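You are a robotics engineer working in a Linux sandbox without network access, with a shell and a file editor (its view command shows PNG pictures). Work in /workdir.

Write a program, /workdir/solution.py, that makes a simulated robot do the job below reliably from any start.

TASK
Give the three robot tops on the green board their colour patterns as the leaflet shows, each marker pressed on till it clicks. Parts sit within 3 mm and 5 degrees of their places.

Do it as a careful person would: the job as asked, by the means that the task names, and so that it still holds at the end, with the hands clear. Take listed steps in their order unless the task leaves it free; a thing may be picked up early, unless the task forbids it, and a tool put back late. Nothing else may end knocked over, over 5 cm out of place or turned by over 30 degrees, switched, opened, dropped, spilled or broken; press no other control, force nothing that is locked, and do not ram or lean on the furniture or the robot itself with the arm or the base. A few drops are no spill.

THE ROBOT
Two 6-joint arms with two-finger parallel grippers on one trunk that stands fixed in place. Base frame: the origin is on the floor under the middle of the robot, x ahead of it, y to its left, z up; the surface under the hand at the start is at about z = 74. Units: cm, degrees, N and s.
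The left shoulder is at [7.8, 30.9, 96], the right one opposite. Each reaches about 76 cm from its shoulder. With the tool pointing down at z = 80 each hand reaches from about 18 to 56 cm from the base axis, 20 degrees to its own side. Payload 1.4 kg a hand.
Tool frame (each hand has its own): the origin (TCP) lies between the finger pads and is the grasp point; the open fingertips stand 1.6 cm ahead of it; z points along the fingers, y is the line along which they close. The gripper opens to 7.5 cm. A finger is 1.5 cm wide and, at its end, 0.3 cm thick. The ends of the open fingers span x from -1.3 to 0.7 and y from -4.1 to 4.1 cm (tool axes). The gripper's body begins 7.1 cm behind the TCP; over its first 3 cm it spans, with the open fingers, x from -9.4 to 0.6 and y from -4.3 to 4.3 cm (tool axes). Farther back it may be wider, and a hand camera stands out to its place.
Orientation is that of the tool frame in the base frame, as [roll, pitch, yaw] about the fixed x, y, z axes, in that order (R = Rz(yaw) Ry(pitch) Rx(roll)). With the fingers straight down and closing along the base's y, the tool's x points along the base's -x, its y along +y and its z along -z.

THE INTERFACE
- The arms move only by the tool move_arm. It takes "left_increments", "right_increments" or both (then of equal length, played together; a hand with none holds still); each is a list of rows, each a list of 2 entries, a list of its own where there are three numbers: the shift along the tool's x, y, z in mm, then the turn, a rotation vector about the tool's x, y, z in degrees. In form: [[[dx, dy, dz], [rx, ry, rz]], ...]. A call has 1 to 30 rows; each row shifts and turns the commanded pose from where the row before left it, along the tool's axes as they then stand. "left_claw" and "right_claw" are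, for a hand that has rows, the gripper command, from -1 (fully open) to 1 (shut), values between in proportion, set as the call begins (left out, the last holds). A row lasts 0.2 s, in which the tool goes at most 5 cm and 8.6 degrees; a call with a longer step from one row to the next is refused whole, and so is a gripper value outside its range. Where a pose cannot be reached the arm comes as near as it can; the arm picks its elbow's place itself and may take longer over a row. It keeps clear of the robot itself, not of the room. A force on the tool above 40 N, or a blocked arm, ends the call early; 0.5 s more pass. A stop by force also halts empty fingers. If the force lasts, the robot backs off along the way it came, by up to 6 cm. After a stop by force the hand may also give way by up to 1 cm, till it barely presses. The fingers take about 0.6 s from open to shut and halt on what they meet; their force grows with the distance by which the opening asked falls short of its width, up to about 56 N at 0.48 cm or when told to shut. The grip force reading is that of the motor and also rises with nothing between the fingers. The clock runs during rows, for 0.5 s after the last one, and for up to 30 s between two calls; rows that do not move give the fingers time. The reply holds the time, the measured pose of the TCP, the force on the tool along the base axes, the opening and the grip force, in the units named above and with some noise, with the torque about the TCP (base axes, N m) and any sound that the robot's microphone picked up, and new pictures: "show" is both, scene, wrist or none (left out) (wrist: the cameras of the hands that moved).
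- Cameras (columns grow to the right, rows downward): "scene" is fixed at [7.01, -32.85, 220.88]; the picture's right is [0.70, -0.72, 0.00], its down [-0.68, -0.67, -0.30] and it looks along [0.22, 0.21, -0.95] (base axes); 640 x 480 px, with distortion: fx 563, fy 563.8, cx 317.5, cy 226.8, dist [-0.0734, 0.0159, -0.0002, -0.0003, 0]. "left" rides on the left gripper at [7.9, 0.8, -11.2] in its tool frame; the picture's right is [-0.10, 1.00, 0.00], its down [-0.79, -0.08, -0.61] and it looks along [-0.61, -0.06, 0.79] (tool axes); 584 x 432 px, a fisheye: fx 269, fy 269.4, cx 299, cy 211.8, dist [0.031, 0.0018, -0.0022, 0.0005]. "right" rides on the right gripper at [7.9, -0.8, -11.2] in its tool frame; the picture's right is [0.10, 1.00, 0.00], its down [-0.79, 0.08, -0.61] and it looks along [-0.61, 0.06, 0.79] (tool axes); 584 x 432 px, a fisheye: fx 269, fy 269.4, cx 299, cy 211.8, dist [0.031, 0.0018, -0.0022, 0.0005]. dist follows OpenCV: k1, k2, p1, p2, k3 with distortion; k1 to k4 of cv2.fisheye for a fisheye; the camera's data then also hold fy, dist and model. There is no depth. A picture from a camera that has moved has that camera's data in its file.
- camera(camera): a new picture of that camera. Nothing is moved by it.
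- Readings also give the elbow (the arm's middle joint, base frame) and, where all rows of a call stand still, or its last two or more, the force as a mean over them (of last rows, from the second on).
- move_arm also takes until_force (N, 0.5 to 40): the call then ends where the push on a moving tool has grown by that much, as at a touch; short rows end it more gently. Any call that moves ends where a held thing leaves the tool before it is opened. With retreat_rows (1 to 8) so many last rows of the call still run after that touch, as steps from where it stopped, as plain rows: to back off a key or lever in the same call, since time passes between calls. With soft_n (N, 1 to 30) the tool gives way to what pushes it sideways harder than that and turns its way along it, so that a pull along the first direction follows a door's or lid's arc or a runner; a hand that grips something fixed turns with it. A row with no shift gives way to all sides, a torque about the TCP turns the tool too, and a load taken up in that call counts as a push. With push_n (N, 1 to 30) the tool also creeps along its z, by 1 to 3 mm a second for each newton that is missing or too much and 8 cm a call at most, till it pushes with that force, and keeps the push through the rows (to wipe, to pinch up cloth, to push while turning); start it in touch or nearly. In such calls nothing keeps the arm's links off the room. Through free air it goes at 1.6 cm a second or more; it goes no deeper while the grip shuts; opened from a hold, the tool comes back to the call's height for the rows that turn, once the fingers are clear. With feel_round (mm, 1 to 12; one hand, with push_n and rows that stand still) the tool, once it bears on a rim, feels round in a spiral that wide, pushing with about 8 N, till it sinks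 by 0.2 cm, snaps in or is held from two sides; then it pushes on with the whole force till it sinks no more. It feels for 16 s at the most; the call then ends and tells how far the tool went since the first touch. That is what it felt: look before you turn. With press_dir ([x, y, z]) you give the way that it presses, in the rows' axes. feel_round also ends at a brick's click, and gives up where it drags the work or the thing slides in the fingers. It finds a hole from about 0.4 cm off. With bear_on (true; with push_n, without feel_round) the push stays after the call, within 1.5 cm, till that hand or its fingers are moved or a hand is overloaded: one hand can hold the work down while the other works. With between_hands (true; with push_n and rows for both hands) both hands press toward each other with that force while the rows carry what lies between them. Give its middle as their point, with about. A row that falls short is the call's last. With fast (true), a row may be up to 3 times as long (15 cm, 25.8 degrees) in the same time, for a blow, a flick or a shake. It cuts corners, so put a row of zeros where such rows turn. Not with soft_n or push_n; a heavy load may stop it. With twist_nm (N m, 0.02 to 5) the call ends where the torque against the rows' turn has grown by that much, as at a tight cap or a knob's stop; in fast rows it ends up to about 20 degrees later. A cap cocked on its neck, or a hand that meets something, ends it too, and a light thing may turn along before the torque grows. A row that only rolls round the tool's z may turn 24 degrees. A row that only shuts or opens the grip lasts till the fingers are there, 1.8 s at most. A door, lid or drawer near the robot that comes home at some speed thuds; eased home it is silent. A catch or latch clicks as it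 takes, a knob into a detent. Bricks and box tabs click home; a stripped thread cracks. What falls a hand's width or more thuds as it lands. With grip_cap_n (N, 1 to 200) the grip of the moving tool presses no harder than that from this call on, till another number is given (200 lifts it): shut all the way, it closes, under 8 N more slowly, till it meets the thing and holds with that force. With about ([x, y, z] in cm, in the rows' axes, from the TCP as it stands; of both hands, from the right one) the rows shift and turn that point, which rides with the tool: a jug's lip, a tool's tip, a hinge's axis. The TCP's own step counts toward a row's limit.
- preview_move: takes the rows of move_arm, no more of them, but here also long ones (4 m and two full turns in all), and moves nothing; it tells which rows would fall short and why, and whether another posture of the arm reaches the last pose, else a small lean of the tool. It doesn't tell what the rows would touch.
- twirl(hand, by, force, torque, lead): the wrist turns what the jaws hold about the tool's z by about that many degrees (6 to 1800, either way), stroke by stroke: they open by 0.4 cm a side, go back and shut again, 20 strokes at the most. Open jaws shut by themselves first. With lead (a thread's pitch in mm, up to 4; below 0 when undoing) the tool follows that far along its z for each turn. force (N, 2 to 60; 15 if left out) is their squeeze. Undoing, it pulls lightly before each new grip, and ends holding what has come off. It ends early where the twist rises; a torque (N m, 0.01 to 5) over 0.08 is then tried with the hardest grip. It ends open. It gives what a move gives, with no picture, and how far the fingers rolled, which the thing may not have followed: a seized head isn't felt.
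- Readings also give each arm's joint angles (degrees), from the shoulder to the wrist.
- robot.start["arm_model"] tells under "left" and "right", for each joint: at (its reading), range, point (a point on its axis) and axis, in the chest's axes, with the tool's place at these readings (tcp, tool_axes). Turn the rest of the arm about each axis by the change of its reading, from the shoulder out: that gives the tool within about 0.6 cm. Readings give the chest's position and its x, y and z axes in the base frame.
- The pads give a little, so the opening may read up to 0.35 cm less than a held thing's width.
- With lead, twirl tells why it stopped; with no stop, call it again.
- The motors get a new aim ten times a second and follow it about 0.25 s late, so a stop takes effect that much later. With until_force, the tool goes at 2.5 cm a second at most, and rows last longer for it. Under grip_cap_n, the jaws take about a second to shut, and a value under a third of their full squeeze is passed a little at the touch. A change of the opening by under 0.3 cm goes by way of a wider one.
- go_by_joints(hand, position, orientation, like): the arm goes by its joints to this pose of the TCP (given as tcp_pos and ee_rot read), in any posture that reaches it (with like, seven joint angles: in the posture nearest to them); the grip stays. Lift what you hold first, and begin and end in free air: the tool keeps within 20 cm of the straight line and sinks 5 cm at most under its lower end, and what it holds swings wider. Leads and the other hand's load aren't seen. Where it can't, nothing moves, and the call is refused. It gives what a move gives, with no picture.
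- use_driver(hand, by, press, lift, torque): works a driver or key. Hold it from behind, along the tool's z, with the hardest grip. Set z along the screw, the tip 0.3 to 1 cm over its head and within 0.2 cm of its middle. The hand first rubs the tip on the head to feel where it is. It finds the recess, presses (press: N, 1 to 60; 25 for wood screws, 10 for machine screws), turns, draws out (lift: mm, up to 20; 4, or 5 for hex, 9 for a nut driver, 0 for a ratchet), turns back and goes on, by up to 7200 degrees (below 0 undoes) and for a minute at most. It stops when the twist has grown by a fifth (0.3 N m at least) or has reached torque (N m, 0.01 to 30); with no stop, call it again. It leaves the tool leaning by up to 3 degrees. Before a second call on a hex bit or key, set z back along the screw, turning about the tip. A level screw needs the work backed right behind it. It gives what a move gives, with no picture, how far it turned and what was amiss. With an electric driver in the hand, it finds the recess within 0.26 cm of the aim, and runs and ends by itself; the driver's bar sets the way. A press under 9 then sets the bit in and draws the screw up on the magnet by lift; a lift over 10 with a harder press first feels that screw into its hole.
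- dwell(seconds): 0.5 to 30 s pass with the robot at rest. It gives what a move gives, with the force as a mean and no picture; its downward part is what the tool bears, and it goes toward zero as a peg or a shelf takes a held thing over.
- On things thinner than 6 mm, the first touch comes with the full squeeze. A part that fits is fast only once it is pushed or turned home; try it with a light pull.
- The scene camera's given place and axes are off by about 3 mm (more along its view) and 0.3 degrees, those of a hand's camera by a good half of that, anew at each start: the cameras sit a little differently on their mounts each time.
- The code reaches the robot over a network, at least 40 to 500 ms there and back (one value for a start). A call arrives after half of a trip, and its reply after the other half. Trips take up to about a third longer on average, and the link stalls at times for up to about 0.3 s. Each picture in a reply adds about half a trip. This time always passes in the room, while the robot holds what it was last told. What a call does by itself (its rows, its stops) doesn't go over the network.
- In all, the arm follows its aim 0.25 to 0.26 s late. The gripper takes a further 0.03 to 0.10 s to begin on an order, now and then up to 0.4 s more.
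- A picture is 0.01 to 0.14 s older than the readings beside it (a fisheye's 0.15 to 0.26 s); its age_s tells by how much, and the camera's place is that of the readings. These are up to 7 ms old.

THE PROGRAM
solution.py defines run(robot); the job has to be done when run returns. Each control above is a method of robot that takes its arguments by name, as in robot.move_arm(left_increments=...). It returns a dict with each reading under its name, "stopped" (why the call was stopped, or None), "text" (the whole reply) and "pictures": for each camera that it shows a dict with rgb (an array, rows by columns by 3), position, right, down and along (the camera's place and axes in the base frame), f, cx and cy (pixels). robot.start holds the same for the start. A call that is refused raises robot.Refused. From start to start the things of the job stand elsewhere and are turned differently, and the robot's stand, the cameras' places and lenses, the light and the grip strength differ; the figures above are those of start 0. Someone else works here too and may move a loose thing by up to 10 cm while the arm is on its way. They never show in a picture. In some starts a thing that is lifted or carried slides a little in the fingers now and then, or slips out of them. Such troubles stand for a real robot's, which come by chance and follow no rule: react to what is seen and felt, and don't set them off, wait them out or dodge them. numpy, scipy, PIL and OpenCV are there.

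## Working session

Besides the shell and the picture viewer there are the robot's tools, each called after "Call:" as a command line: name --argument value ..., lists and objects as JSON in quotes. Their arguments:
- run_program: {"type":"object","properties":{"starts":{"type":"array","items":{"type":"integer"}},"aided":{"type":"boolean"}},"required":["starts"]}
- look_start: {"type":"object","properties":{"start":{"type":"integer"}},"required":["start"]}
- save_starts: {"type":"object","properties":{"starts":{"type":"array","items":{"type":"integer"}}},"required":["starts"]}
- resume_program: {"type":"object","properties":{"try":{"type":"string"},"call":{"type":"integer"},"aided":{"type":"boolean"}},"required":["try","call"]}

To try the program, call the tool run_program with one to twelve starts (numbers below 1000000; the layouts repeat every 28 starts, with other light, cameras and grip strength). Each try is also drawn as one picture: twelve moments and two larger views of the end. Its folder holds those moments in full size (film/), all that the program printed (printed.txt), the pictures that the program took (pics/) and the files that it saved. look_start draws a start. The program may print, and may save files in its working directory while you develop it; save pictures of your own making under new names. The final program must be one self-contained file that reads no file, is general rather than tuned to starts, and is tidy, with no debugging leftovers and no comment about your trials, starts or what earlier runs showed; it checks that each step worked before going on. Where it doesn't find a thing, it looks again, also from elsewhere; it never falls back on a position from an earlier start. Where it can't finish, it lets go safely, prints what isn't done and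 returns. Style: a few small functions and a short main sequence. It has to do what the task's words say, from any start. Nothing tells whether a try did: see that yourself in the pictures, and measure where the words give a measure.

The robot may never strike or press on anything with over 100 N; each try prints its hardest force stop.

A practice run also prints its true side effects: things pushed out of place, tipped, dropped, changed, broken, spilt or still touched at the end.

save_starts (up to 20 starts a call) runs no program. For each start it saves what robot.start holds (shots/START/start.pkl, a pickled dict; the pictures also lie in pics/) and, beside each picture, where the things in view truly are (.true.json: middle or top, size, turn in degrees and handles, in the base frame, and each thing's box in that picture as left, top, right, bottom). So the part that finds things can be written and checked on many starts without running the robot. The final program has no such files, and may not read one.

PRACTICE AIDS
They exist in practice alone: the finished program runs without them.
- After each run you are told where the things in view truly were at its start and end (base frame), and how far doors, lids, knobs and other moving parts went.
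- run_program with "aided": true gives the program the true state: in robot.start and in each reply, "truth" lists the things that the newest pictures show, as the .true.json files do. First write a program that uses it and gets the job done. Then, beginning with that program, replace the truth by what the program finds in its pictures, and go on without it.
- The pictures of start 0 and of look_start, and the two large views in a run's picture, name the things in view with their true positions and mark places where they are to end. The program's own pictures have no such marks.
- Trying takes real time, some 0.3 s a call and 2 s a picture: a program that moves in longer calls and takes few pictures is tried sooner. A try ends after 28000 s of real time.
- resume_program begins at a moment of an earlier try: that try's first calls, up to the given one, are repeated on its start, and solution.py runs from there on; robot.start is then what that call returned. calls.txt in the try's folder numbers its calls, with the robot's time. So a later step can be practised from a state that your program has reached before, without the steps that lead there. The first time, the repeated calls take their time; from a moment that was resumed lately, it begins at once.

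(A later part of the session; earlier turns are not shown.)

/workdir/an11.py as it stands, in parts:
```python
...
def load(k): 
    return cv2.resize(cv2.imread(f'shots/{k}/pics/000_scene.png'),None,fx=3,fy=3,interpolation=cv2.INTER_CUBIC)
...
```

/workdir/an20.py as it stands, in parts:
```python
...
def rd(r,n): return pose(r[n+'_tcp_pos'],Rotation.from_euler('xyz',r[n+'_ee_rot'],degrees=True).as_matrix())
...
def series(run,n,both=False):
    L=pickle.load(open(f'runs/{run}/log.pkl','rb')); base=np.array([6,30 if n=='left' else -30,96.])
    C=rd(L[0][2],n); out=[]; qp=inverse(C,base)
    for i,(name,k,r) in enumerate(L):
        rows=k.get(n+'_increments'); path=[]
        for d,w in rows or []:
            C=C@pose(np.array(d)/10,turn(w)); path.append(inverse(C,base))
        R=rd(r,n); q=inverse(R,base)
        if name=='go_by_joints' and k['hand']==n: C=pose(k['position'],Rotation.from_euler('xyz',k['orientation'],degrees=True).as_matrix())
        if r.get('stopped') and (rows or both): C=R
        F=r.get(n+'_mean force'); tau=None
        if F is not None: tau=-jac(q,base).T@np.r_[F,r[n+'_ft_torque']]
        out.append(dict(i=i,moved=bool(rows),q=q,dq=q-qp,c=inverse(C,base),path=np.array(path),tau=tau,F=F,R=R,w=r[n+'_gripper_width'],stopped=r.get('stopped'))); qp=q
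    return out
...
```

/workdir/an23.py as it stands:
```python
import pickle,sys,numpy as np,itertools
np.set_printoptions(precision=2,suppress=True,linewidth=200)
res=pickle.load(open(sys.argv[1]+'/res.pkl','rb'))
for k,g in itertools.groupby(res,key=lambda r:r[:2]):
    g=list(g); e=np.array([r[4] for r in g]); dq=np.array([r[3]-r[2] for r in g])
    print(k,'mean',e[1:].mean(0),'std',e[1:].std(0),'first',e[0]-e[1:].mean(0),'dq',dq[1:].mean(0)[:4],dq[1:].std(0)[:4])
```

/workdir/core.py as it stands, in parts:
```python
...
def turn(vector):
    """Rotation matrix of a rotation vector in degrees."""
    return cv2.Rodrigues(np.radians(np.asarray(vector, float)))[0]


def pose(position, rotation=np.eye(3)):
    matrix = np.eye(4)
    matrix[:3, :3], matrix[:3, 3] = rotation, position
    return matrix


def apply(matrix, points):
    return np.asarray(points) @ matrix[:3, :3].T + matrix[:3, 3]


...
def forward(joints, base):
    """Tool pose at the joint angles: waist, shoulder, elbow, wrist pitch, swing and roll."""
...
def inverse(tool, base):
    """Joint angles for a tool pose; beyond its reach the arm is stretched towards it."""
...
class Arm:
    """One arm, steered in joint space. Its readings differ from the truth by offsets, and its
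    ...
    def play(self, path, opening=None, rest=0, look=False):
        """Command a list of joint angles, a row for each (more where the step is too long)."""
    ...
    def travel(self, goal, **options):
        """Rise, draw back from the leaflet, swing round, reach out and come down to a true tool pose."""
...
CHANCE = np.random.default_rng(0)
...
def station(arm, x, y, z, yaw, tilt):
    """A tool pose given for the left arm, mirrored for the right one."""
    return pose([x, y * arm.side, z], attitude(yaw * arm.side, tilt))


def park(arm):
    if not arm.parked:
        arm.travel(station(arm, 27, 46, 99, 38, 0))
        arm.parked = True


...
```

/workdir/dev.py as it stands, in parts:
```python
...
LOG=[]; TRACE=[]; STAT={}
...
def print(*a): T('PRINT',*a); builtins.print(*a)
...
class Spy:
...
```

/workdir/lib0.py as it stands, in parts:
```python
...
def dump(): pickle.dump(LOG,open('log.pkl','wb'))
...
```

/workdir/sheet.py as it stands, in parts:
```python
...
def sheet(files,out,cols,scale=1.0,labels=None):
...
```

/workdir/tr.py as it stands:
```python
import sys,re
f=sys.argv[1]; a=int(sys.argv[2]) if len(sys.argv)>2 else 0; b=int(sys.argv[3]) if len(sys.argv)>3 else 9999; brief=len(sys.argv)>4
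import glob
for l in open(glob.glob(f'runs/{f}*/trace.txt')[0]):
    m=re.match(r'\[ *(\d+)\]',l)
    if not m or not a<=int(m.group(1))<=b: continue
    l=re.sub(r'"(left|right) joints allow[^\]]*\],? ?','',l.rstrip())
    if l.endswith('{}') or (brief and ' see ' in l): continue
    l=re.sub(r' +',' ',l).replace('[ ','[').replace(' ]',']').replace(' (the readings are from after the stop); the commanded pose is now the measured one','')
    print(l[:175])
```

View /workdir/tmp/s.png

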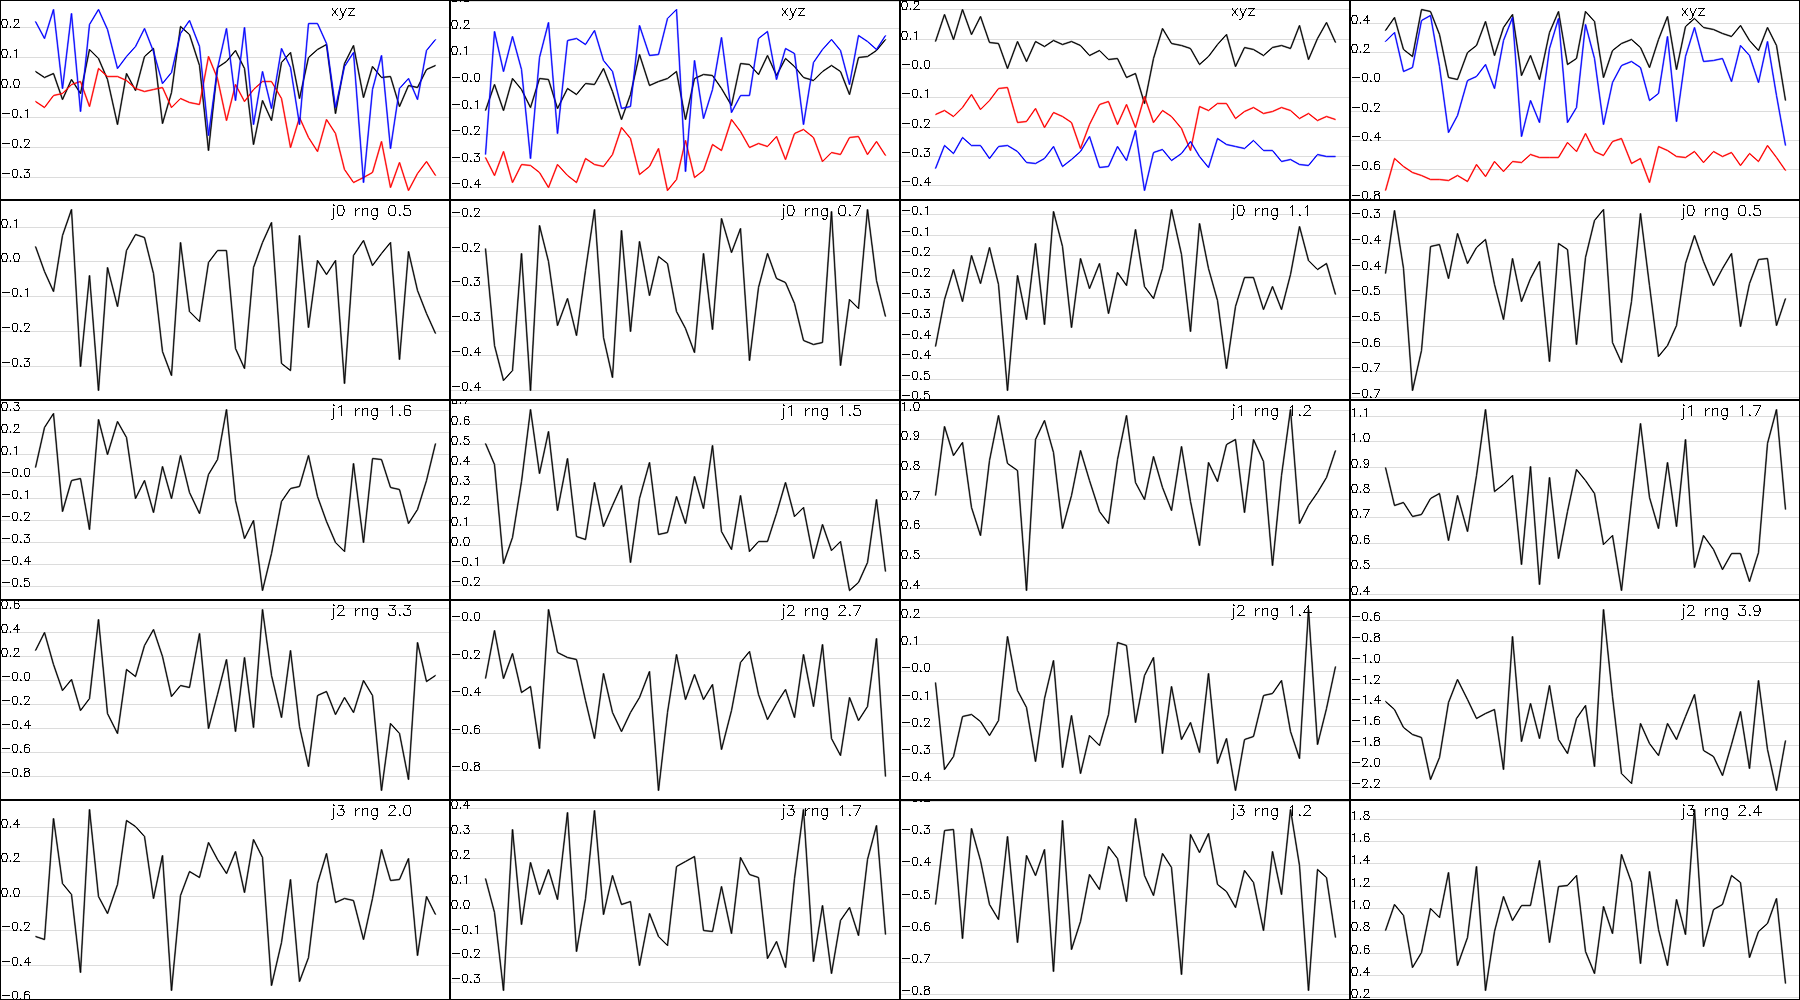

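```bash
cd /workdir && cat > e9.py <<'E'

def run(robot):
    robot=Spy(robot); res=[]
    LG=np.array([.25,1.0,.7,-.7,0,0])
    A=np.array([-1.0,-2.0,-1.5,3.5,0,0]); B=np.array([-1.0,-3.5,1.8,2.5,0,0]); LB=LG*[1,1,-1,1,1,1]
    def path(E,L,p,back): return [E*p[0]-L]+[E*s+L for s in p]+([back*L] if back is not None else [])
    prof={'humpA':path(A,LG,[1,.5,-.1],0.0),'humpA4':path(A,LG,[1,.7,.35,0],0.2),'bigA':path(2*A,LG,[1,.66,.33,0],0.0),'expA':path(A,LG,[1,.6,.35,.2,.1,0],0.2),
          'humpB':path(B,LB,[1,.7,.35,0],0.2),'linB':path(B,LB,[1,.7,.35,0],None)}
    try:
        a=Arm(robot,'left'); b=Arm(robot,'right'); park(b)
        for place in ((55,27,84,0,12),(46,3,84,-35,15),(55,5,84,-27,25),(70,38,82,7,45)):
            g=station(a,*place); a.travel(g,rest=3)
            for name,p in prof.items():
                for k in range(11):
                    d=CHANCE.uniform(-.25,.25,3); aim=inverse(pose(d)@g,a.base)
                    a.play([aim+s for s in p],rest=2)
                    res.append((place,name,aim,a.joints,apply(a.reading,[0,0,1.3])-apply(pose(d)@g,[0,0,1.3])))
    finally:
        pickle.dump(res,open('res.pkl','wb')); pickle.dump(LOG,open('log.pkl','wb')); open('trace.txt','w').write('\n'.join(TRACE)+'\n')
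E
cat core.py dev.py e9.py > solution.py
```

```text
(no output)
```

Call:
run_program --starts '[2]' --aided true

```text
start 2: the program ran to its end; ended at 671 s after 269 calls; force stops 0; side effects: none; picture: runs/013_start2/film.png
truly, at the start (base frame, cm): team marker middle [36.6, -9.8, 74.5], turned -5.0 degrees; number marker middle [63.6, 28.4, 74.5], turned 63.0 degrees; number marker middle [31.7, -27.6, 74.5], turned 52.0 degrees; number marker middle [76.6, 25.7, 74.5], turned -175.0 degrees; number marker middle [27.6, -4.5, 74.5], turned 9.0 degrees; team marker middle [29.7, 15.0, 74.5], turned 36.0 degrees; number marker middle [36.4, 50.6, 74.5], turned 166.0 degrees; number marker middle [67.9, -30.5, 74.5], turned -157.0 degrees; number marker middle [33.9, 40.2, 74.5], turned -8.0 degrees; number marker middle [51.9, 38.9, 74.5], turned -121.0 degrees; team marker middle [32.8, 26.4, 74.5], turned -4.0 degrees; number marker middle [48.2, -36.7, 74.5], turned -176.0 degrees; number marker middle [29.4, -11.8, 74.5], turned 115.0 degrees; number marker middle [56.0, 49.9, 74.5], turned -96.0 degrees; number marker middle [40.9, -31.4, 74.5], turned 147.0 degrees
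truly, at the end (base frame, cm): team marker middle [36.6, -9.8, 74.5], turned -5.0 degrees; number marker middle [63.6, 28.4, 74.5], turned 63.0 degrees; number marker middle [31.7, -27.6, 74.5], turned 52.0 degrees; number marker middle [76.6, 25.7, 74.5], turned -175.0 degrees; number marker middle [27.6, -4.5, 74.5], turned 9.0 degrees; team marker middle [29.7, 15.0, 74.5], turned 36.0 degrees; number marker middle [36.4, 50.6, 74.5], turned 166.0 degrees; number marker middle [67.9, -30.5, 74.5], turned -157.0 degrees; number marker middle [33.9, 40.2, 74.5], turned -8.0 degrees; team marker middle [32.8, 26.4, 74.5], turned -4.0 degrees; number marker middle [48.2, -36.7, 74.5], turned -176.0 degrees; number marker middle [29.4, -11.8, 74.5], turned 115.0 degrees; number marker middle [56.0, 49.9, 74.5], turned -96.0 degrees; number marker middle [40.9, -31.4, 74.5], turned 147.0 degrees; leaflet middle [76.6, -1.6, 87.3], turned -88.0 degrees
```

```bash
cd /workdir && python an23.py runs/013_start2 | sed 's/  */ /g'; grep -c . runs/013_start2/trace.txt; head -5 runs/013_start2/trace.txt
```

```text
((55, 27, 84, 0, 12), 'humpA') mean [-0.09 -0.09 0.41] std [0.12 0.03 0.14] first [-0.15 -0.09 -0.06] dq [-0.1 -0.4 -0.21 0.61] [0.04 0.27 0.31 0.19]
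((55, 27, 84, 0, 12), 'humpA4') mean [-0.11 -0.01 0.29] std [0.14 0.04 0.15] first [ 0.14 -0.01 0.2 ] dq [-0.01 -0.36 0.01 0.42] [0.05 0.26 0.33 0.17]
((55, 27, 84, 0, 12), 'bigA') mean [-0.15 0.05 0.48] std [0.12 0.04 0.07] first [ 0. -0.04 0.09] dq [ 0.04 -0.64 0.08 0.57] [0.04 0.12 0.26 0.19]
((55, 27, 84, 0, 12), 'expA') mean [-0.1 -0. 0.27] std [0.12 0.05 0.12] first [-0.1 0.04 0.05] dq [-0.02 -0.52 0.36 0.08] [0.06 0.23 0.38 0.25]
((55, 27, 84, 0, 12), 'humpB') mean [-0.21 -0.02 0.5 ] std [0.12 0.03 0.12] first [-0.12 0.04 -0.15] dq [-0.08 -1.14 0.97 -0.05] [0.03 0.13 0.3 0.2 ]
((55, 27, 84, 0, 12), 'linB') mean [-0.12 0.07 0.19] std [0.06 0.04 0.09] first [0.11 0.05 0.13] dq [ 0.03 -0.66 0.8 -0.28] [0.05 0.2 0.3 0.26]
((46, 3, 84, -35, 15), 'humpA') mean [-0.05 0.01 0.17] std [0.09 0.05 0.21] first [ 0.08 -0.06 0.24] dq [-0.1 -0.05 -0.32 0.52] [0.05 0.3 0.22 0.19]
((46, 3, 84, -35, 15), 'humpA4') mean [ 0.01 -0.02 0.12] std [0.07 0.06 0.18] first [ 0.06 -0.02 0.01] dq [-0.09 0.17 -0.6 0.59] [0.03 0.21 0.18 0.1 ]
((46, 3, 84, -35, 15), 'bigA') mean [0.04 0.07 0.26] std [0.07 0.06 0.05] first [-0.02 -0.06 0.02] dq [ 0.01 -0.02 -0.6 0.73] [0.06 0.15 0.21 0.21]
((46, 3, 84, -35, 15), 'expA') mean [0.07 0.08 0.01] std [0.08 0.07 0.12] first [ 0.05 -0.04 0.15] dq [ 0.01 0.22 -0.43 0.38] [0.06 0.17 0.24 0.15]
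((46, 3, 84, -35, 15), 'humpB') mean [-0.04 0.14 0.15] std [0.12 0.08 0.12] first [-0.06 0.14 -0.08] dq [ 0. -0.25 0.09 0.28] [0.03 0.17 0.18 0.23]
((46, 3, 84, -35, 15), 'linB') mean [ 0.07 0.18 -0.19] std [0.09 0.07 0.08] first [-0.08 0.14 0.04] dq [ 0.11 0.32 -0.16 0.12] [0.08 0.2 0.25 0.23]
((55, 5, 84, -27, 25), 'humpA') mean [-0.05 0.13 0.03] std [0.14 0.08 0.35] first [-0.09 0.02 0.18] dq [-0.03 0.32 -0.81 0.97] [0.05 0.31 0.29 0.17]
((55, 5, 84, -27, 25), 'humpA4') mean [0.01 0.05 0.2 ] std [0.07 0.07 0.23] first [-0.1 -0.06 -0.1 ] dq [-0.06 0.18 -0.86 0.9 ] [0.05 0.29 0.22 0.15]
((55, 5, 84, -27, 25), 'bigA') mean [0.02 0.15 0.46] std [0.1 0.05 0.07] first [ 0.12 -0.03 0.1 ] dq [ 0.04 -0.17 -0.77 1.07] [0.05 0.12 0.27 0.23]
((55, 5, 84, -27, 25), 'expA') mean [0.01 0.15 0.11] std [0.14 0.07 0.24] first [ 0.06 -0.13 -0. ] dq [ 0.02 0.09 -0.48 0.63] [0.03 0.25 0.31 0.18]
((55, 5, 84, -27, 25), 'humpB') mean [-0.1 0.3 0.32] std [0.14 0.07 0.13] first [-0.09 -0.03 -0.17] dq [ 0.12 -0.72 0.57 0.26] [0.03 0.09 0.33 0.16]
((55, 5, 84, -27, 25), 'linB') mean [0.06 0.46 0.03] std [0.08 0.08 0.12] first [-0.12 -0.02 -0.14] dq [ 0.35 -0.34 0.53 -0.05] [0.06 0.21 0.34 0.3 ]
((70, 38, 82, 7, 45), 'humpA') mean [-0.24 0.37 0.33] std [0.1 0.05 0.17] first [0.07 0.13 0.38] dq [ 0.24 -0.61 0.28 0.59] [0.04 0.24 0.31 0.19]
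((70, 38, 82, 7, 45), 'humpA4') mean [-0.29 0.39 0.4 ] std [0.14 0.05 0.32] first [0.08 0.14 0.04] dq [ 0.27 -0.81 0.49 0.61] [0.04 0.27 0.29 0.21]
((70, 38, 82, 7, 45), 'bigA') mean [-0.18 0.52 0.77] std [0.09 0.04 0.1 ] first [0.01 0.01 0.01] dq [ 0.38 -1.05 0.32 0.65] [0.04 0.21 0.4 0.26]
((70, 38, 82, 7, 45), 'expA') mean [-0.32 0.51 0.12] std [0.17 0.05 0.32] first [-0.25 -0.1 -0.12] dq [ 0.38 -0.58 0.65 0.3 ] [0.05 0.28 0.35 0.28]
((70, 38, 82, 7, 45), 'humpB') mean [-0.37 0.46 0.56] std [0.1 0.04 0.12] first [-0.13 -0.01 -0.21] dq [ 0.33 -1.27 1.08 0.37] [0.05 0.2 0.39 0.25]
((70, 38, 82, 7, 45), 'linB') mean [-0.36 0.69 0.34] std [0.1 0.09 0.16] first [-0.03 -0.09 -0.12] dq [ 0.56 -1.06 1.21 -0.01] [0.07 0.14 0.34 0.27]
0
```

```bash
cd /workdir && cat > an25.py <<'E'
from an20 import *
base=np.array([6,30,96.])
for run in ('012_start2','013_start2'):
    L=pickle.load(open(f'runs/{run}/log.pkl','rb'))
    def integ(f):
        C=rd(L[0][2],'left'); out=[]
        for name,k,r in L:
            for d,w in k.get('left_increments') or []: C=C@f(np.array(d,float),np.array(w,float))
            out.append(inverse(C,base)-inverse(rd(r,'left'),base))
        return np.array(out)[5:]
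    H={'exact':lambda d,w:pose(d/10,turn(w)),'mid':lambda d,w:pose(turn(w/2)@d/10,turn(w)),'after':lambda d,w:pose(turn(w)@d/10,turn(w)),
       'r.1':lambda d,w:pose(np.round(d,1)/10,turn(w)),'r.1,.01':lambda d,w:pose(np.round(d,1)/10,turn(np.round(w,2))),'r.1,.1':lambda d,w:pose(np.round(d,1)/10,turn(np.round(w,1))),
       'r.01':lambda d,w:pose(np.round(d,2)/10,turn(np.round(w,2)))}
    for h,f in H.items():
        e=integ(f); print(run,h,'std',e.std(0),'waist',np.array([x[:,0].mean() for x in np.array_split(e,12)]))
    e=integ(H['exact'])
    for j in range(6): print(j,np.array([x[:,j].mean() for x in np.array_split(e,24)]))
print({k:v for k,v in L[50][2].items() if k not in('truth','text','pictures')}.keys())
E
python an25.py
```

```text
012_start2 exact std [0.18 0.44 0.7  0.58 0.11 0.27] waist [0.22 0.28 0.53 0.57 0.51 0.44 0.41 0.51 0.48 0.82 0.68 0.67]
012_start2 mid std [ 6.53 13.94 20.3  13.02  3.48  5.2 ] waist [ 0.28  0.36 -0.21 -3.6  -3.9  -4.02 -3.58 -4.52 -4.59 11.25 11.56 12.03]
012_start2 after std [50.41 26.44 28.25 26.71 11.69 48.35] waist [   0.35    0.48   -1.13   -9.31  -10.66  -13.89  -39.56  -93.79 -125.71   33.19   37.72   43.62]
012_start2 r.1 std [0.19 0.36 0.65 0.53 0.11 0.37] waist [0.28 0.25 0.27 0.3  0.29 0.28 0.03 0.05 0.1  0.57 0.52 0.56]
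012_start2 r.1,.01 std [0.07 0.33 0.27 0.31 0.18 0.21] waist [0.26 0.24 0.32 0.31 0.33 0.36 0.27 0.31 0.22 0.29 0.28 0.28]
012_start2 r.1,.1 std [ 3.6   9.73 16.54  8.06  2.55  6.38] waist [ 0.59  0.69  1.13  0.44  0.4   1.68  5.74  6.24  5.87 -3.81 -3.88 -4.02]
012_start2 r.01 std [0.18 0.41 0.36 0.39 0.22 0.23] waist [0.19 0.27 0.58 0.6  0.56 0.53 0.66 0.79 0.63 0.56 0.46 0.41]
0 [0.2  0.23 0.23 0.35 0.54 0.54 0.59 0.52 0.55 0.43 0.46 0.38 0.42 0.51 0.49 0.49 0.46 0.69 0.85 0.76 0.67 0.68 0.68 0.67]
1 [1.27 1.08 1.08 1.12 1.15 1.07 1.   0.97 0.87 0.86 1.01 0.12 0.36 0.32 0.29 0.41 0.32 0.33 0.47 0.39 0.22 0.24 0.34 0.47]
2 [0.71 1.03 0.83 0.81 0.55 0.64 0.95 1.06 1.13 1.21 1.09 1.01 0.82 0.84 0.86 0.8  0.84 1.76 2.14 2.22 2.64 2.51 2.45 2.01]
3 [-0.76 -0.91 -0.84 -0.72 -0.44 -0.44 -0.59 -0.75 -0.77 -0.8  -0.73 -0.18 -0.24 -0.23 -0.33 -0.24 -0.23 -0.79 -1.57 -1.52 -1.85 -1.94 -1.55 -1.4 ]
4 [ 0.05  0.05  0.07  0.06  0.08 -0.06 -0.01 -0.03 -0.01 -0.01 -0.01  0.18  0.13  0.13  0.12  0.13  0.14 -0.02  0.01  0.04  0.09  0.14  0.15  0.25]
5 [ 0.19  0.19  0.11  0.17  0.07  0.28  0.18  0.17  0.05  0.03  0.07 -0.38 -0.26 -0.24 -0.15 -0.32 -0.35 -0.38 -0.11 -0.07 -0.09 -0.12 -0.07 -0.15]
013_start2 exact std [0.18 0.64 0.86 0.36 0.17 0.27] waist [ 0.06  0.04  0.17  0.11  0.01  0.09  0.07 -0.   -0.1  -0.24 -0.35 -0.3 ]
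013_start2 mid std [ 5.07 10.29 15.71  5.4   3.63  3.59] waist [ 0.17  0.37  0.67 -1.56 -1.57 -0.73  1.02  1.2   2.12 10.93 11.52 12.2 ]
013_start2 after std [14.12 17.89 21.32  3.2   9.68 10.6 ] waist [ 0.29  0.77  1.28 -3.67 -3.83 -1.9   2.66  3.65  6.43 28.25 32.82 35.68]
013_start2 r.1 std [0.09 0.69 0.98 0.41 0.23 0.22] waist [0.16 0.19 0.34 0.25 0.22 0.29 0.24 0.17 0.22 0.2  0.15 0.27]
013_start2 r.1,.01 std [0.08 0.45 0.63 0.33 0.14 0.19] waist [0.15 0.11 0.22 0.16 0.14 0.23 0.21 0.13 0.19 0.19 0.13 0.27]
013_start2 r.1,.1 std [ 0.54  5.61 10.01  4.86  2.21  2.21] waist [-0.03  0.29  0.26 -0.14 -1.05 -1.24 -1.15 -0.84 -0.31 -0.62 -0.74 -0.71]
013_start2 r.01 std [0.15 0.51 0.78 0.41 0.17 0.23] waist [ 0.05 -0.04  0.06  0.02 -0.06  0.04  0.04 -0.04 -0.13 -0.24 -0.36 -0.3 ]
0 [ 0.1   0.03 -0.01  0.08  0.15  0.19  0.1   0.13 -0.01  0.03  0.06  0.13  0.05  0.1  -0.03  0.02 -0.06 -0.13 -0.25 -0.23 -0.38 -0.32 -0.29 -0.3 ]
1 [ 0.44  0.63  0.71  0.89  1.48  1.27  0.08  0.03  0.08  0.04  0.52  0.62 -0.3   0.01  0.13  0.17  0.94  1.39  0.64  1.    1.06  0.81  1.49  2.06]
2 [ 0.21  0.05 -0.23 -0.48 -1.29 -1.02  0.38  0.73  0.5   0.47 -0.33 -0.43  0.83  1.03  0.81  0.48 -0.74 -1.21 -0.29 -0.33 -0.34 -0.55 -1.29 -1.93]
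3 [-0.61 -0.58 -0.38 -0.24 -0.06 -0.41 -0.52 -0.75 -0.62 -0.56 -0.48 -0.7  -0.98 -1.06 -1.06 -0.73 -0.45 -0.48 -0.59 -0.74 -0.62 -0.47 -0.46 -0.67]
4 [ 0.07  0.06  0.01 -0.01 -0.07 -0.18 -0.27 -0.3  -0.28 -0.32 -0.31 -0.3  -0.41 -0.38 -0.35 -0.38 -0.35 -0.34 -0.3  -0.27 -0.24 -0.27 -0.3  -0.19]
5 [-0.14 -0.17 -0.11 -0.16 -0.16  0.05  0.24  0.31  0.21  0.07  0.01  0.1   0.16  0.17  0.1   0.03 -0.01 -0.03 -0.41 -0.37 -0.39 -0.35 -0.34 -0.45]
dict_keys(['stopped', 'time_s', 'left_tcp_pos', 'left_ee_rot', 'left_wrist_force', 'left_mean force', 'left_ft_torque', 'left_gripper_width', 'left_finger_force', 'left_joint angles', 'left_elbow', 'right_tcp_pos', 'right_ee_rot', 'right_wrist_force', 'right_mean force', 'right_ft_torque', 'right_gripper_width', 'right_finger_force', 'right_joint angles', 'right_elbow', "left joints allow a turn about the tool's z of", 'chest position', 'chest axes'])
```

```bash
cd /workdir && sed -i 's|C=C@pose(np.array(d)/10,turn(w)); path|C=C@pose(np.round(d,1)/10,turn(np.round(w,2))); path|' an20.py && cat > an26.py <<'E'
from an20 import *
import itertools
base=np.array([6,30,96.])
for run in ('012_start2','013_start2'):
    res=pickle.load(open(f'runs/{run}/res.pkl','rb')); S=series(run,'left'); k=0; out=[]
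    for r in res:
        while np.abs(S[k]['q']-r[3]).max()>1e-6: k+=1
        s=S[k]; k+=1
        top=s['path'][-3] if run[2]=='2' or r[1]=='linB' else s['path'][-4]
        out.append((r[0],r[1],top-s['q'],apply(s['R'],[0,0,1.3])-apply(forward(top,base),[0,0,1.3])))
    for k,g in itertools.groupby(out,key=lambda r:r[:2]):
        g=list(g)[1:]; e=np.array([r[3] for r in g]); dq=np.array([r[2] for r in g])
        print(k,'std',e.std(0),'lag',dq.mean(0)[:4],dq.std(0)[:4])
E
python an26.py | sed 's/  */ /g'
```

```text
((55, 27, 84, 0, 12), 'lin4') std [0.05 0.03 0.12] lag [ 0.27 1.28 0.77 -0.81] [0.04 0.22 0.24 0.18]
((55, 27, 84, 0, 12), 'ease5') std [0.1 0.02 0.07] lag [ 0.26 1.26 0.82 -0.9 ] [0.02 0.13 0.33 0.18]
((55, 27, 84, 0, 12), 'quick2') std [0.12 0.05 0.13] lag [ 0.2 1.3 0.53 -0.82] [0.07 0.17 0.31 0.16]
((55, 27, 84, 0, 12), 'slow8') std [0.08 0.06 0.11] lag [ 0.32 1.32 0.67 -0.71] [0.06 0.12 0.28 0.22]
((55, 27, 84, 0, 12), 'exp') std [0.04 0.05 0.12] lag [ 0.32 1.25 0.74 -0.77] [0.06 0.18 0.23 0.22]
((46, 3, 84, -35, 15), 'lin4') std [0.05 0.04 0.17] lag [ 0.31 1.23 0.75 -0.76] [0.03 0.19 0.15 0.21]
((46, 3, 84, -35, 15), 'ease5') std [0.07 0.06 0.12] lag [ 0.32 1.27 0.78 -0.86] [0.04 0.16 0.16 0.17]
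((46, 3, 84, -35, 15), 'quick2') std [0.05 0.06 0.2 ] lag [ 0.34 1.26 0.7 -0.77] [0.06 0.29 0.28 0.22]
((46, 3, 84, -35, 15), 'slow8') std [0.03 0.04 0.12] lag [ 0.35 1.16 0.86 -0.85] [0.04 0.18 0.21 0.16]
((46, 3, 84, -35, 15), 'exp') std [0.05 0.04 0.07] lag [ 0.36 1.31 0.84 -0.86] [0.05 0.07 0.18 0.12]
((30, 20, 84, -20, 5), 'lin4') std [0.06 0.04 0.03] lag [ 0.24 0.85 0.79 -0.76] [0.07 0.09 0.11 0.12]
((30, 20, 84, -20, 5), 'ease5') std [0.02 0.04 0.02] lag [ 0.32 0.89 0.63 -0.59] [0.08 0.11 0.12 0.15]
((30, 20, 84, -20, 5), 'quick2') std [0.07 0.03 0.06] lag [ 0.3 0.84 0.62 -0.7 ] [0.06 0.15 0.18 0.12]
((30, 20, 84, -20, 5), 'slow8') std [0.03 0.03 0.03] lag [ 0.26 0.87 0.64 -0.62] [0.08 0.14 0.14 0.11]
((30, 20, 84, -20, 5), 'exp') std [0.03 0.01 0.02] lag [ 0.21 0.78 0.8 -0.73] [0.04 0.11 0.12 0.11]
((70, 38, 82, 7, 45), 'lin4') std [0.18 0.05 0.27] lag [ 0.26 1.5 0.56 -1.07] [0.05 0.15 0.39 0.3 ]
((70, 38, 82, 7, 45), 'ease5') std [0.16 0.03 0.25] lag [ 0.29 1.44 0.51 -1.1 ] [0.04 0.19 0.24 0.47]
((70, 38, 82, 7, 45), 'quick2') std [0.16 0.05 0.26] lag [ 0.25 1.47 0.57 -1.16] [0.05 0.11 0.28 0.19]
((70, 38, 82, 7, 45), 'slow8') std [0.14 0.07 0.21] lag [ 0.3 1.47 0.59 -1.1 ] [0.06 0.2 0.22 0.37]
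((70, 38, 82, 7, 45), 'exp') std [0.15 0.05 0.22] lag [ 0.29 1.45 0.56 -1.05] [0.03 0.11 0.4 0.22]
((55, 27, 84, 0, 12), 'humpA') std [0.12 0.04 0.15] lag [ 0.49 1.6 1.06 -1.67] [0.05 0.27 0.3 0.18]
((55, 27, 84, 0, 12), 'humpA4') std [0.13 0.05 0.15] lag [ 0.37 1.27 0.93 -1.29] [0.05 0.25 0.32 0.19]
((55, 27, 84, 0, 12), 'bigA') std [0.11 0.04 0.06] lag [ 0.31 1.49 0.99 -1.53] [0.04 0.11 0.24 0.17]
((55, 27, 84, 0, 12), 'expA') std [0.11 0.04 0.12] lag [ 0.34 1.29 0.9 -1.17] [0.07 0.23 0.38 0.25]
((55, 27, 84, 0, 12), 'humpB') std [0.12 0.03 0.12] lag [ 0.39 1.85 -1.02 -1.08] [0.04 0.14 0.28 0.2 ]
((55, 27, 84, 0, 12), 'linB') std [0.06 0.04 0.08] lag [ 0.27 1.4 -0.97 -0.75] [0.05 0.19 0.27 0.24]
((46, 3, 84, -35, 15), 'humpA') std [0.08 0.05 0.22] lag [ 0.48 1.63 1.01 -1.6 ] [0.05 0.32 0.24 0.2 ]
((46, 3, 84, -35, 15), 'humpA4') std [0.07 0.05 0.18] lag [ 0.4 1.24 1.09 -1.31] [0.03 0.22 0.16 0.1 ]
((46, 3, 84, -35, 15), 'bigA') std [0.07 0.07 0.04] lag [ 0.36 1.41 1.16 -1.49] [0.05 0.15 0.22 0.22]
((46, 3, 84, -35, 15), 'expA') std [0.08 0.07 0.12] lag [ 0.38 1.26 0.85 -1.08] [0.06 0.16 0.24 0.15]
((46, 3, 84, -35, 15), 'humpB') std [0.12 0.09 0.12] lag [ 0.38 1.8 -1.12 -0.99] [0.03 0.16 0.19 0.23]
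((46, 3, 84, -35, 15), 'linB') std [0.08 0.07 0.08] lag [ 0.28 1.25 -0.9 -0.83] [0.09 0.18 0.21 0.22]
((55, 5, 84, -27, 25), 'humpA') std [0.13 0.09 0.36] lag [ 0.53 1.42 1.19 -1.91] [0.05 0.31 0.29 0.18]
((55, 5, 84, -27, 25), 'humpA4') std [0.07 0.07 0.23] lag [ 0.45 1.31 1.1 -1.45] [0.05 0.27 0.22 0.16]
((55, 5, 84, -27, 25), 'bigA') std [0.1 0.05 0.07] lag [ 0.33 1.61 1.05 -1.61] [0.05 0.12 0.24 0.22]
((55, 5, 84, -27, 25), 'expA') std [0.13 0.06 0.24] lag [ 0.39 1.2 1.04 -1.3 ] [0.05 0.26 0.24 0.21]
((55, 5, 84, -27, 25), 'humpB') std [0.14 0.06 0.13] lag [ 0.39 1.9 -1.23 -1. ] [0.02 0.1 0.34 0.17]
((55, 5, 84, -27, 25), 'linB') std [0.08 0.08 0.12] lag [ 0.19 1.46 -1.06 -0.76] [0.06 0.19 0.3 0.28]
((70, 38, 82, 7, 45), 'humpA') std [0.1 0.06 0.17] lag [ 0.53 1.49 1.22 -1.98] [0.04 0.25 0.3 0.2 ]
((70, 38, 82, 7, 45), 'humpA4') std [0.14 0.05 0.32] lag [ 0.43 1.5 0.84 -1.63] [0.04 0.27 0.3 0.21]
((70, 38, 82, 7, 45), 'bigA') std [0.08 0.04 0.1 ] lag [ 0.35 1.67 1.18 -1.77] [0.04 0.19 0.35 0.23]
((70, 38, 82, 7, 45), 'expA') std [0.17 0.05 0.32] lag [ 0.38 1.23 0.76 -1.36] [0.05 0.28 0.36 0.28]
((70, 38, 82, 7, 45), 'humpB') std [0.11 0.05 0.12] lag [ 0.47 1.88 -1.08 -1.37] [0.05 0.18 0.34 0.2 ]
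((70, 38, 82, 7, 45), 'linB') std [0.1 0.09 0.16] lag [ 0.27 1.51 -0.93 -1.12] [0.07 0.14 0.32 0.27]
```

```bash
cd /workdir && cat > picmap.py <<'E'
import pickle,glob,json,numpy as np,cv2,sys
def load(run):
    d=glob.glob(f'runs/{run}*')[0]; L=pickle.load(open(d+'/log.pkl','rb')); M={}
    for cam in('left','right'):
        fs=sorted(glob.glob(f'{d}/pics/*_{cam}.png'),key=lambda f:int(f.split('/')[-1].split('_')[0])); idx=[i for i,(_,_,r) in enumerate(L) if cam in r['pictures']]
        assert len(fs)==len(idx),(len(fs),len(idx))
        for i,f in zip(idx,fs): M[i]=(cam,f)
    return L,M
def data(L,M,i):
    cam,f=M[i]; return dict(L[i][2]['pictures'][cam],rgb=cv2.imread(f)[...,::-1])
if __name__=='__main__':
    from sheet import sheet
    L,M=load(sys.argv[1]); I=[int(a) for a in sys.argv[4:]]
    sheet([M[i][1] for i in I],'tmp/s.png',int(sys.argv[2]),float(sys.argv[3]),[f'{i}{M[i][0][0]}' for i in I])
E
python picmap.py 010_start2 3 1 57 66 567 576 172 173; python tr.py 010_start18 0 400 b | cut -c1-200 | tail -32
python - <<'E'
import sys; sys.path.insert(0,'/workdir')
from an20 import *
for both in (False,True):
    S=series('010_start2','left',both); print(both)
    for a,b in ((130,197),(245,440),(443,460),(566,620)):
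        e=np.array([s['c']-s['q'] for s in S[a:b] if s['moved']]); print(a,b,np.percentile(e,10,axis=0),np.percentile(e,90,axis=0))
E
```

```text
[102] !! {'left hand out of reach, approached as far as the arm can': 'row 3 (row 3: joint 4 at its end (1 is at the shoulder); short by 2.1 cm and 2.0 degrees)', }
[104] !! {'left hand out of reach, approached as far as the arm can': 'row 1 (row 1: joint 4 at its end (1 is at the shoulder); short by 2.7 cm and 3.0 degrees)', }
[107] !! {'left hand out of reach, approached as far as the arm can': 'row 3 (row 3: joint 4 at its end (1 is at the shoulder); short by 4.1 cm and 5.0 degrees)', }
[109] !! {'left hand out of reach, approached as far as the arm can': 'row 1 (row 1: joint 4 at its end (1 is at the shoulder); short by 1.6 cm and 2.0 degrees)', }
[112] !! {'left hand out of reach, approached as far as the arm can': 'row 3 (row 3: joint 4 at its end (1 is at the shoulder); short by 1.1 cm and 1.0 degrees)', }
[114] PRINT Trying again: the marker is not between the fingers.
[114] search {'green': 1, 'pink': 0, 'blue': 0, 'yellow': 0}
[115] !! {'left hand out of reach, approached as far as the arm can': 'row 2 (row 2: joint 4 at its end (1 is at the shoulder); short by 4.4 cm and 5.0 degrees)', }
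[117] pick left green [19.11 22.26 74.47] tilt -5 t=328.4
[118] !! {'left hand out of reach, approached as far as the arm can': 'row 3 (row 3: joint 4 at its end (1 is at the shoulder); short by 4.2 cm and 6.0 degrees)', }
[118] PRINT Trying again: a green marker is not where it was.
[118] search {'green': 1, 'pink': 0, 'blue': 0, 'yellow': 0}
[119] !! {'left hand out of reach, approached as far as the arm can': 'row 1 (row 1: joint 4 at its end (1 is at the shoulder); short by 4.5 cm and 4.0 degrees)', }
[121] pick left green [19.12 22.25 74.47] tilt -5 t=340.6
[122] !! {'left hand out of reach, approached as far as the arm can': 'row 1 (row 1: joint 4 at its end (1 is at the shoulder); short by 1.2 cm and 2.0 degrees)', }
[122] PRINT Trying again: a green marker is not where it was.
[122] search {'green': 1, 'pink': 0, 'blue': 0, 'yellow': 0}
[123] !! {'left hand out of reach, approached as far as the arm can': 'row 1 (row 1: joint 4 at its end (1 is at the shoulder); short by 4.6 cm and 4.0 degrees)', }
[124] pick right yellow [21.76 1.49 74.47] tilt 20 t=356.4
[125] !! {'stopped': "stopped in row 14 (right hand): the arm was blocked (arm near the robot's body); the commanded pose is now the measured one", }
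[125] PRINT Trying again: stopped in row 14 (right hand): the arm was blocked (arm near the robot's body); the commanded pose is now the measured one.
[128] pick left yellow [21.76 1.49 74.47] tilt -5 t=352.4
[129] !! {'left hand out of reach, approached as far as the arm can': 'row 3 (row 3: joint 4 at its end (1 is at the shoulder); short by 4.3 cm and 7.0 degrees)', }
[129] PRINT Trying again: a yellow marker is not where it was.
[129] search {'green': 0, 'pink': 0, 'blue': 0, 'yellow': 1}
[130] !! {'left hand out of reach, approached as far as the arm can': 'row 1 (row 1: joint 4 at its end (1 is at the shoulder); short by 4.1 cm and 6.0 degrees)', }
[132] pick left yellow [21.75 1.48 74.47] tilt 20 t=371.5
[133] !! {'stopped': "stopped in row 3 (left hand): the arm was blocked (forearm on the robot's body); the commanded pose is now the measured one", 'left hand out of reach, ap
[133] PRINT Trying again: stopped in row 3 (left hand): the arm was blocked (forearm on the robot's body); the commanded pose is now the measured one.
[133] pick left yellow [21.75 1.48 74.47] tilt 25 t=381.2
[134] !! {'the left forearm leant on something, up to 8 N': ''}
[134] Traceback (most recent call last):
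False
130 197 [-0.27 -1.5  -0.86 -1.18 -0.74 -0.52] [0.26 1.54 1.03 0.67 0.58 0.46]
245 440 [-1.13 -2.7  -0.33 -1.41 -1.03 -1.47] [-0.57  1.23  1.86  0.77  0.36 -0.14]
443 460 [-0.27  0.77 -0.79 -1.21 -0.79 -0.57] [0.2  1.49 0.56 0.37 0.71 0.53]
566 620 [-0.28 -1.   -1.24 -0.85 -0.52 -0.74] [0.38 1.43 0.51 2.58 0.63 0.35]
True
130 197 [-0.27 -1.5  -0.86 -1.18 -0.74 -0.52] [0.26 1.54 1.03 0.67 0.58 0.46]
245 440 [-0.24 -1.58 -0.8  -1.63 -0.6  -0.7 ] [0.26 2.39 1.28 0.54 0.75 0.6 ]
443 460 [-0.27  0.77 -0.79 -1.21 -0.79 -0.57] [0.2  1.49 0.56 0.37 0.71 0.53]
566 620 [-0.28 -1.   -1.24 -0.85 -0.52 -0.74] [0.38 1.43 0.51 2.58 0.63 0.35]
```

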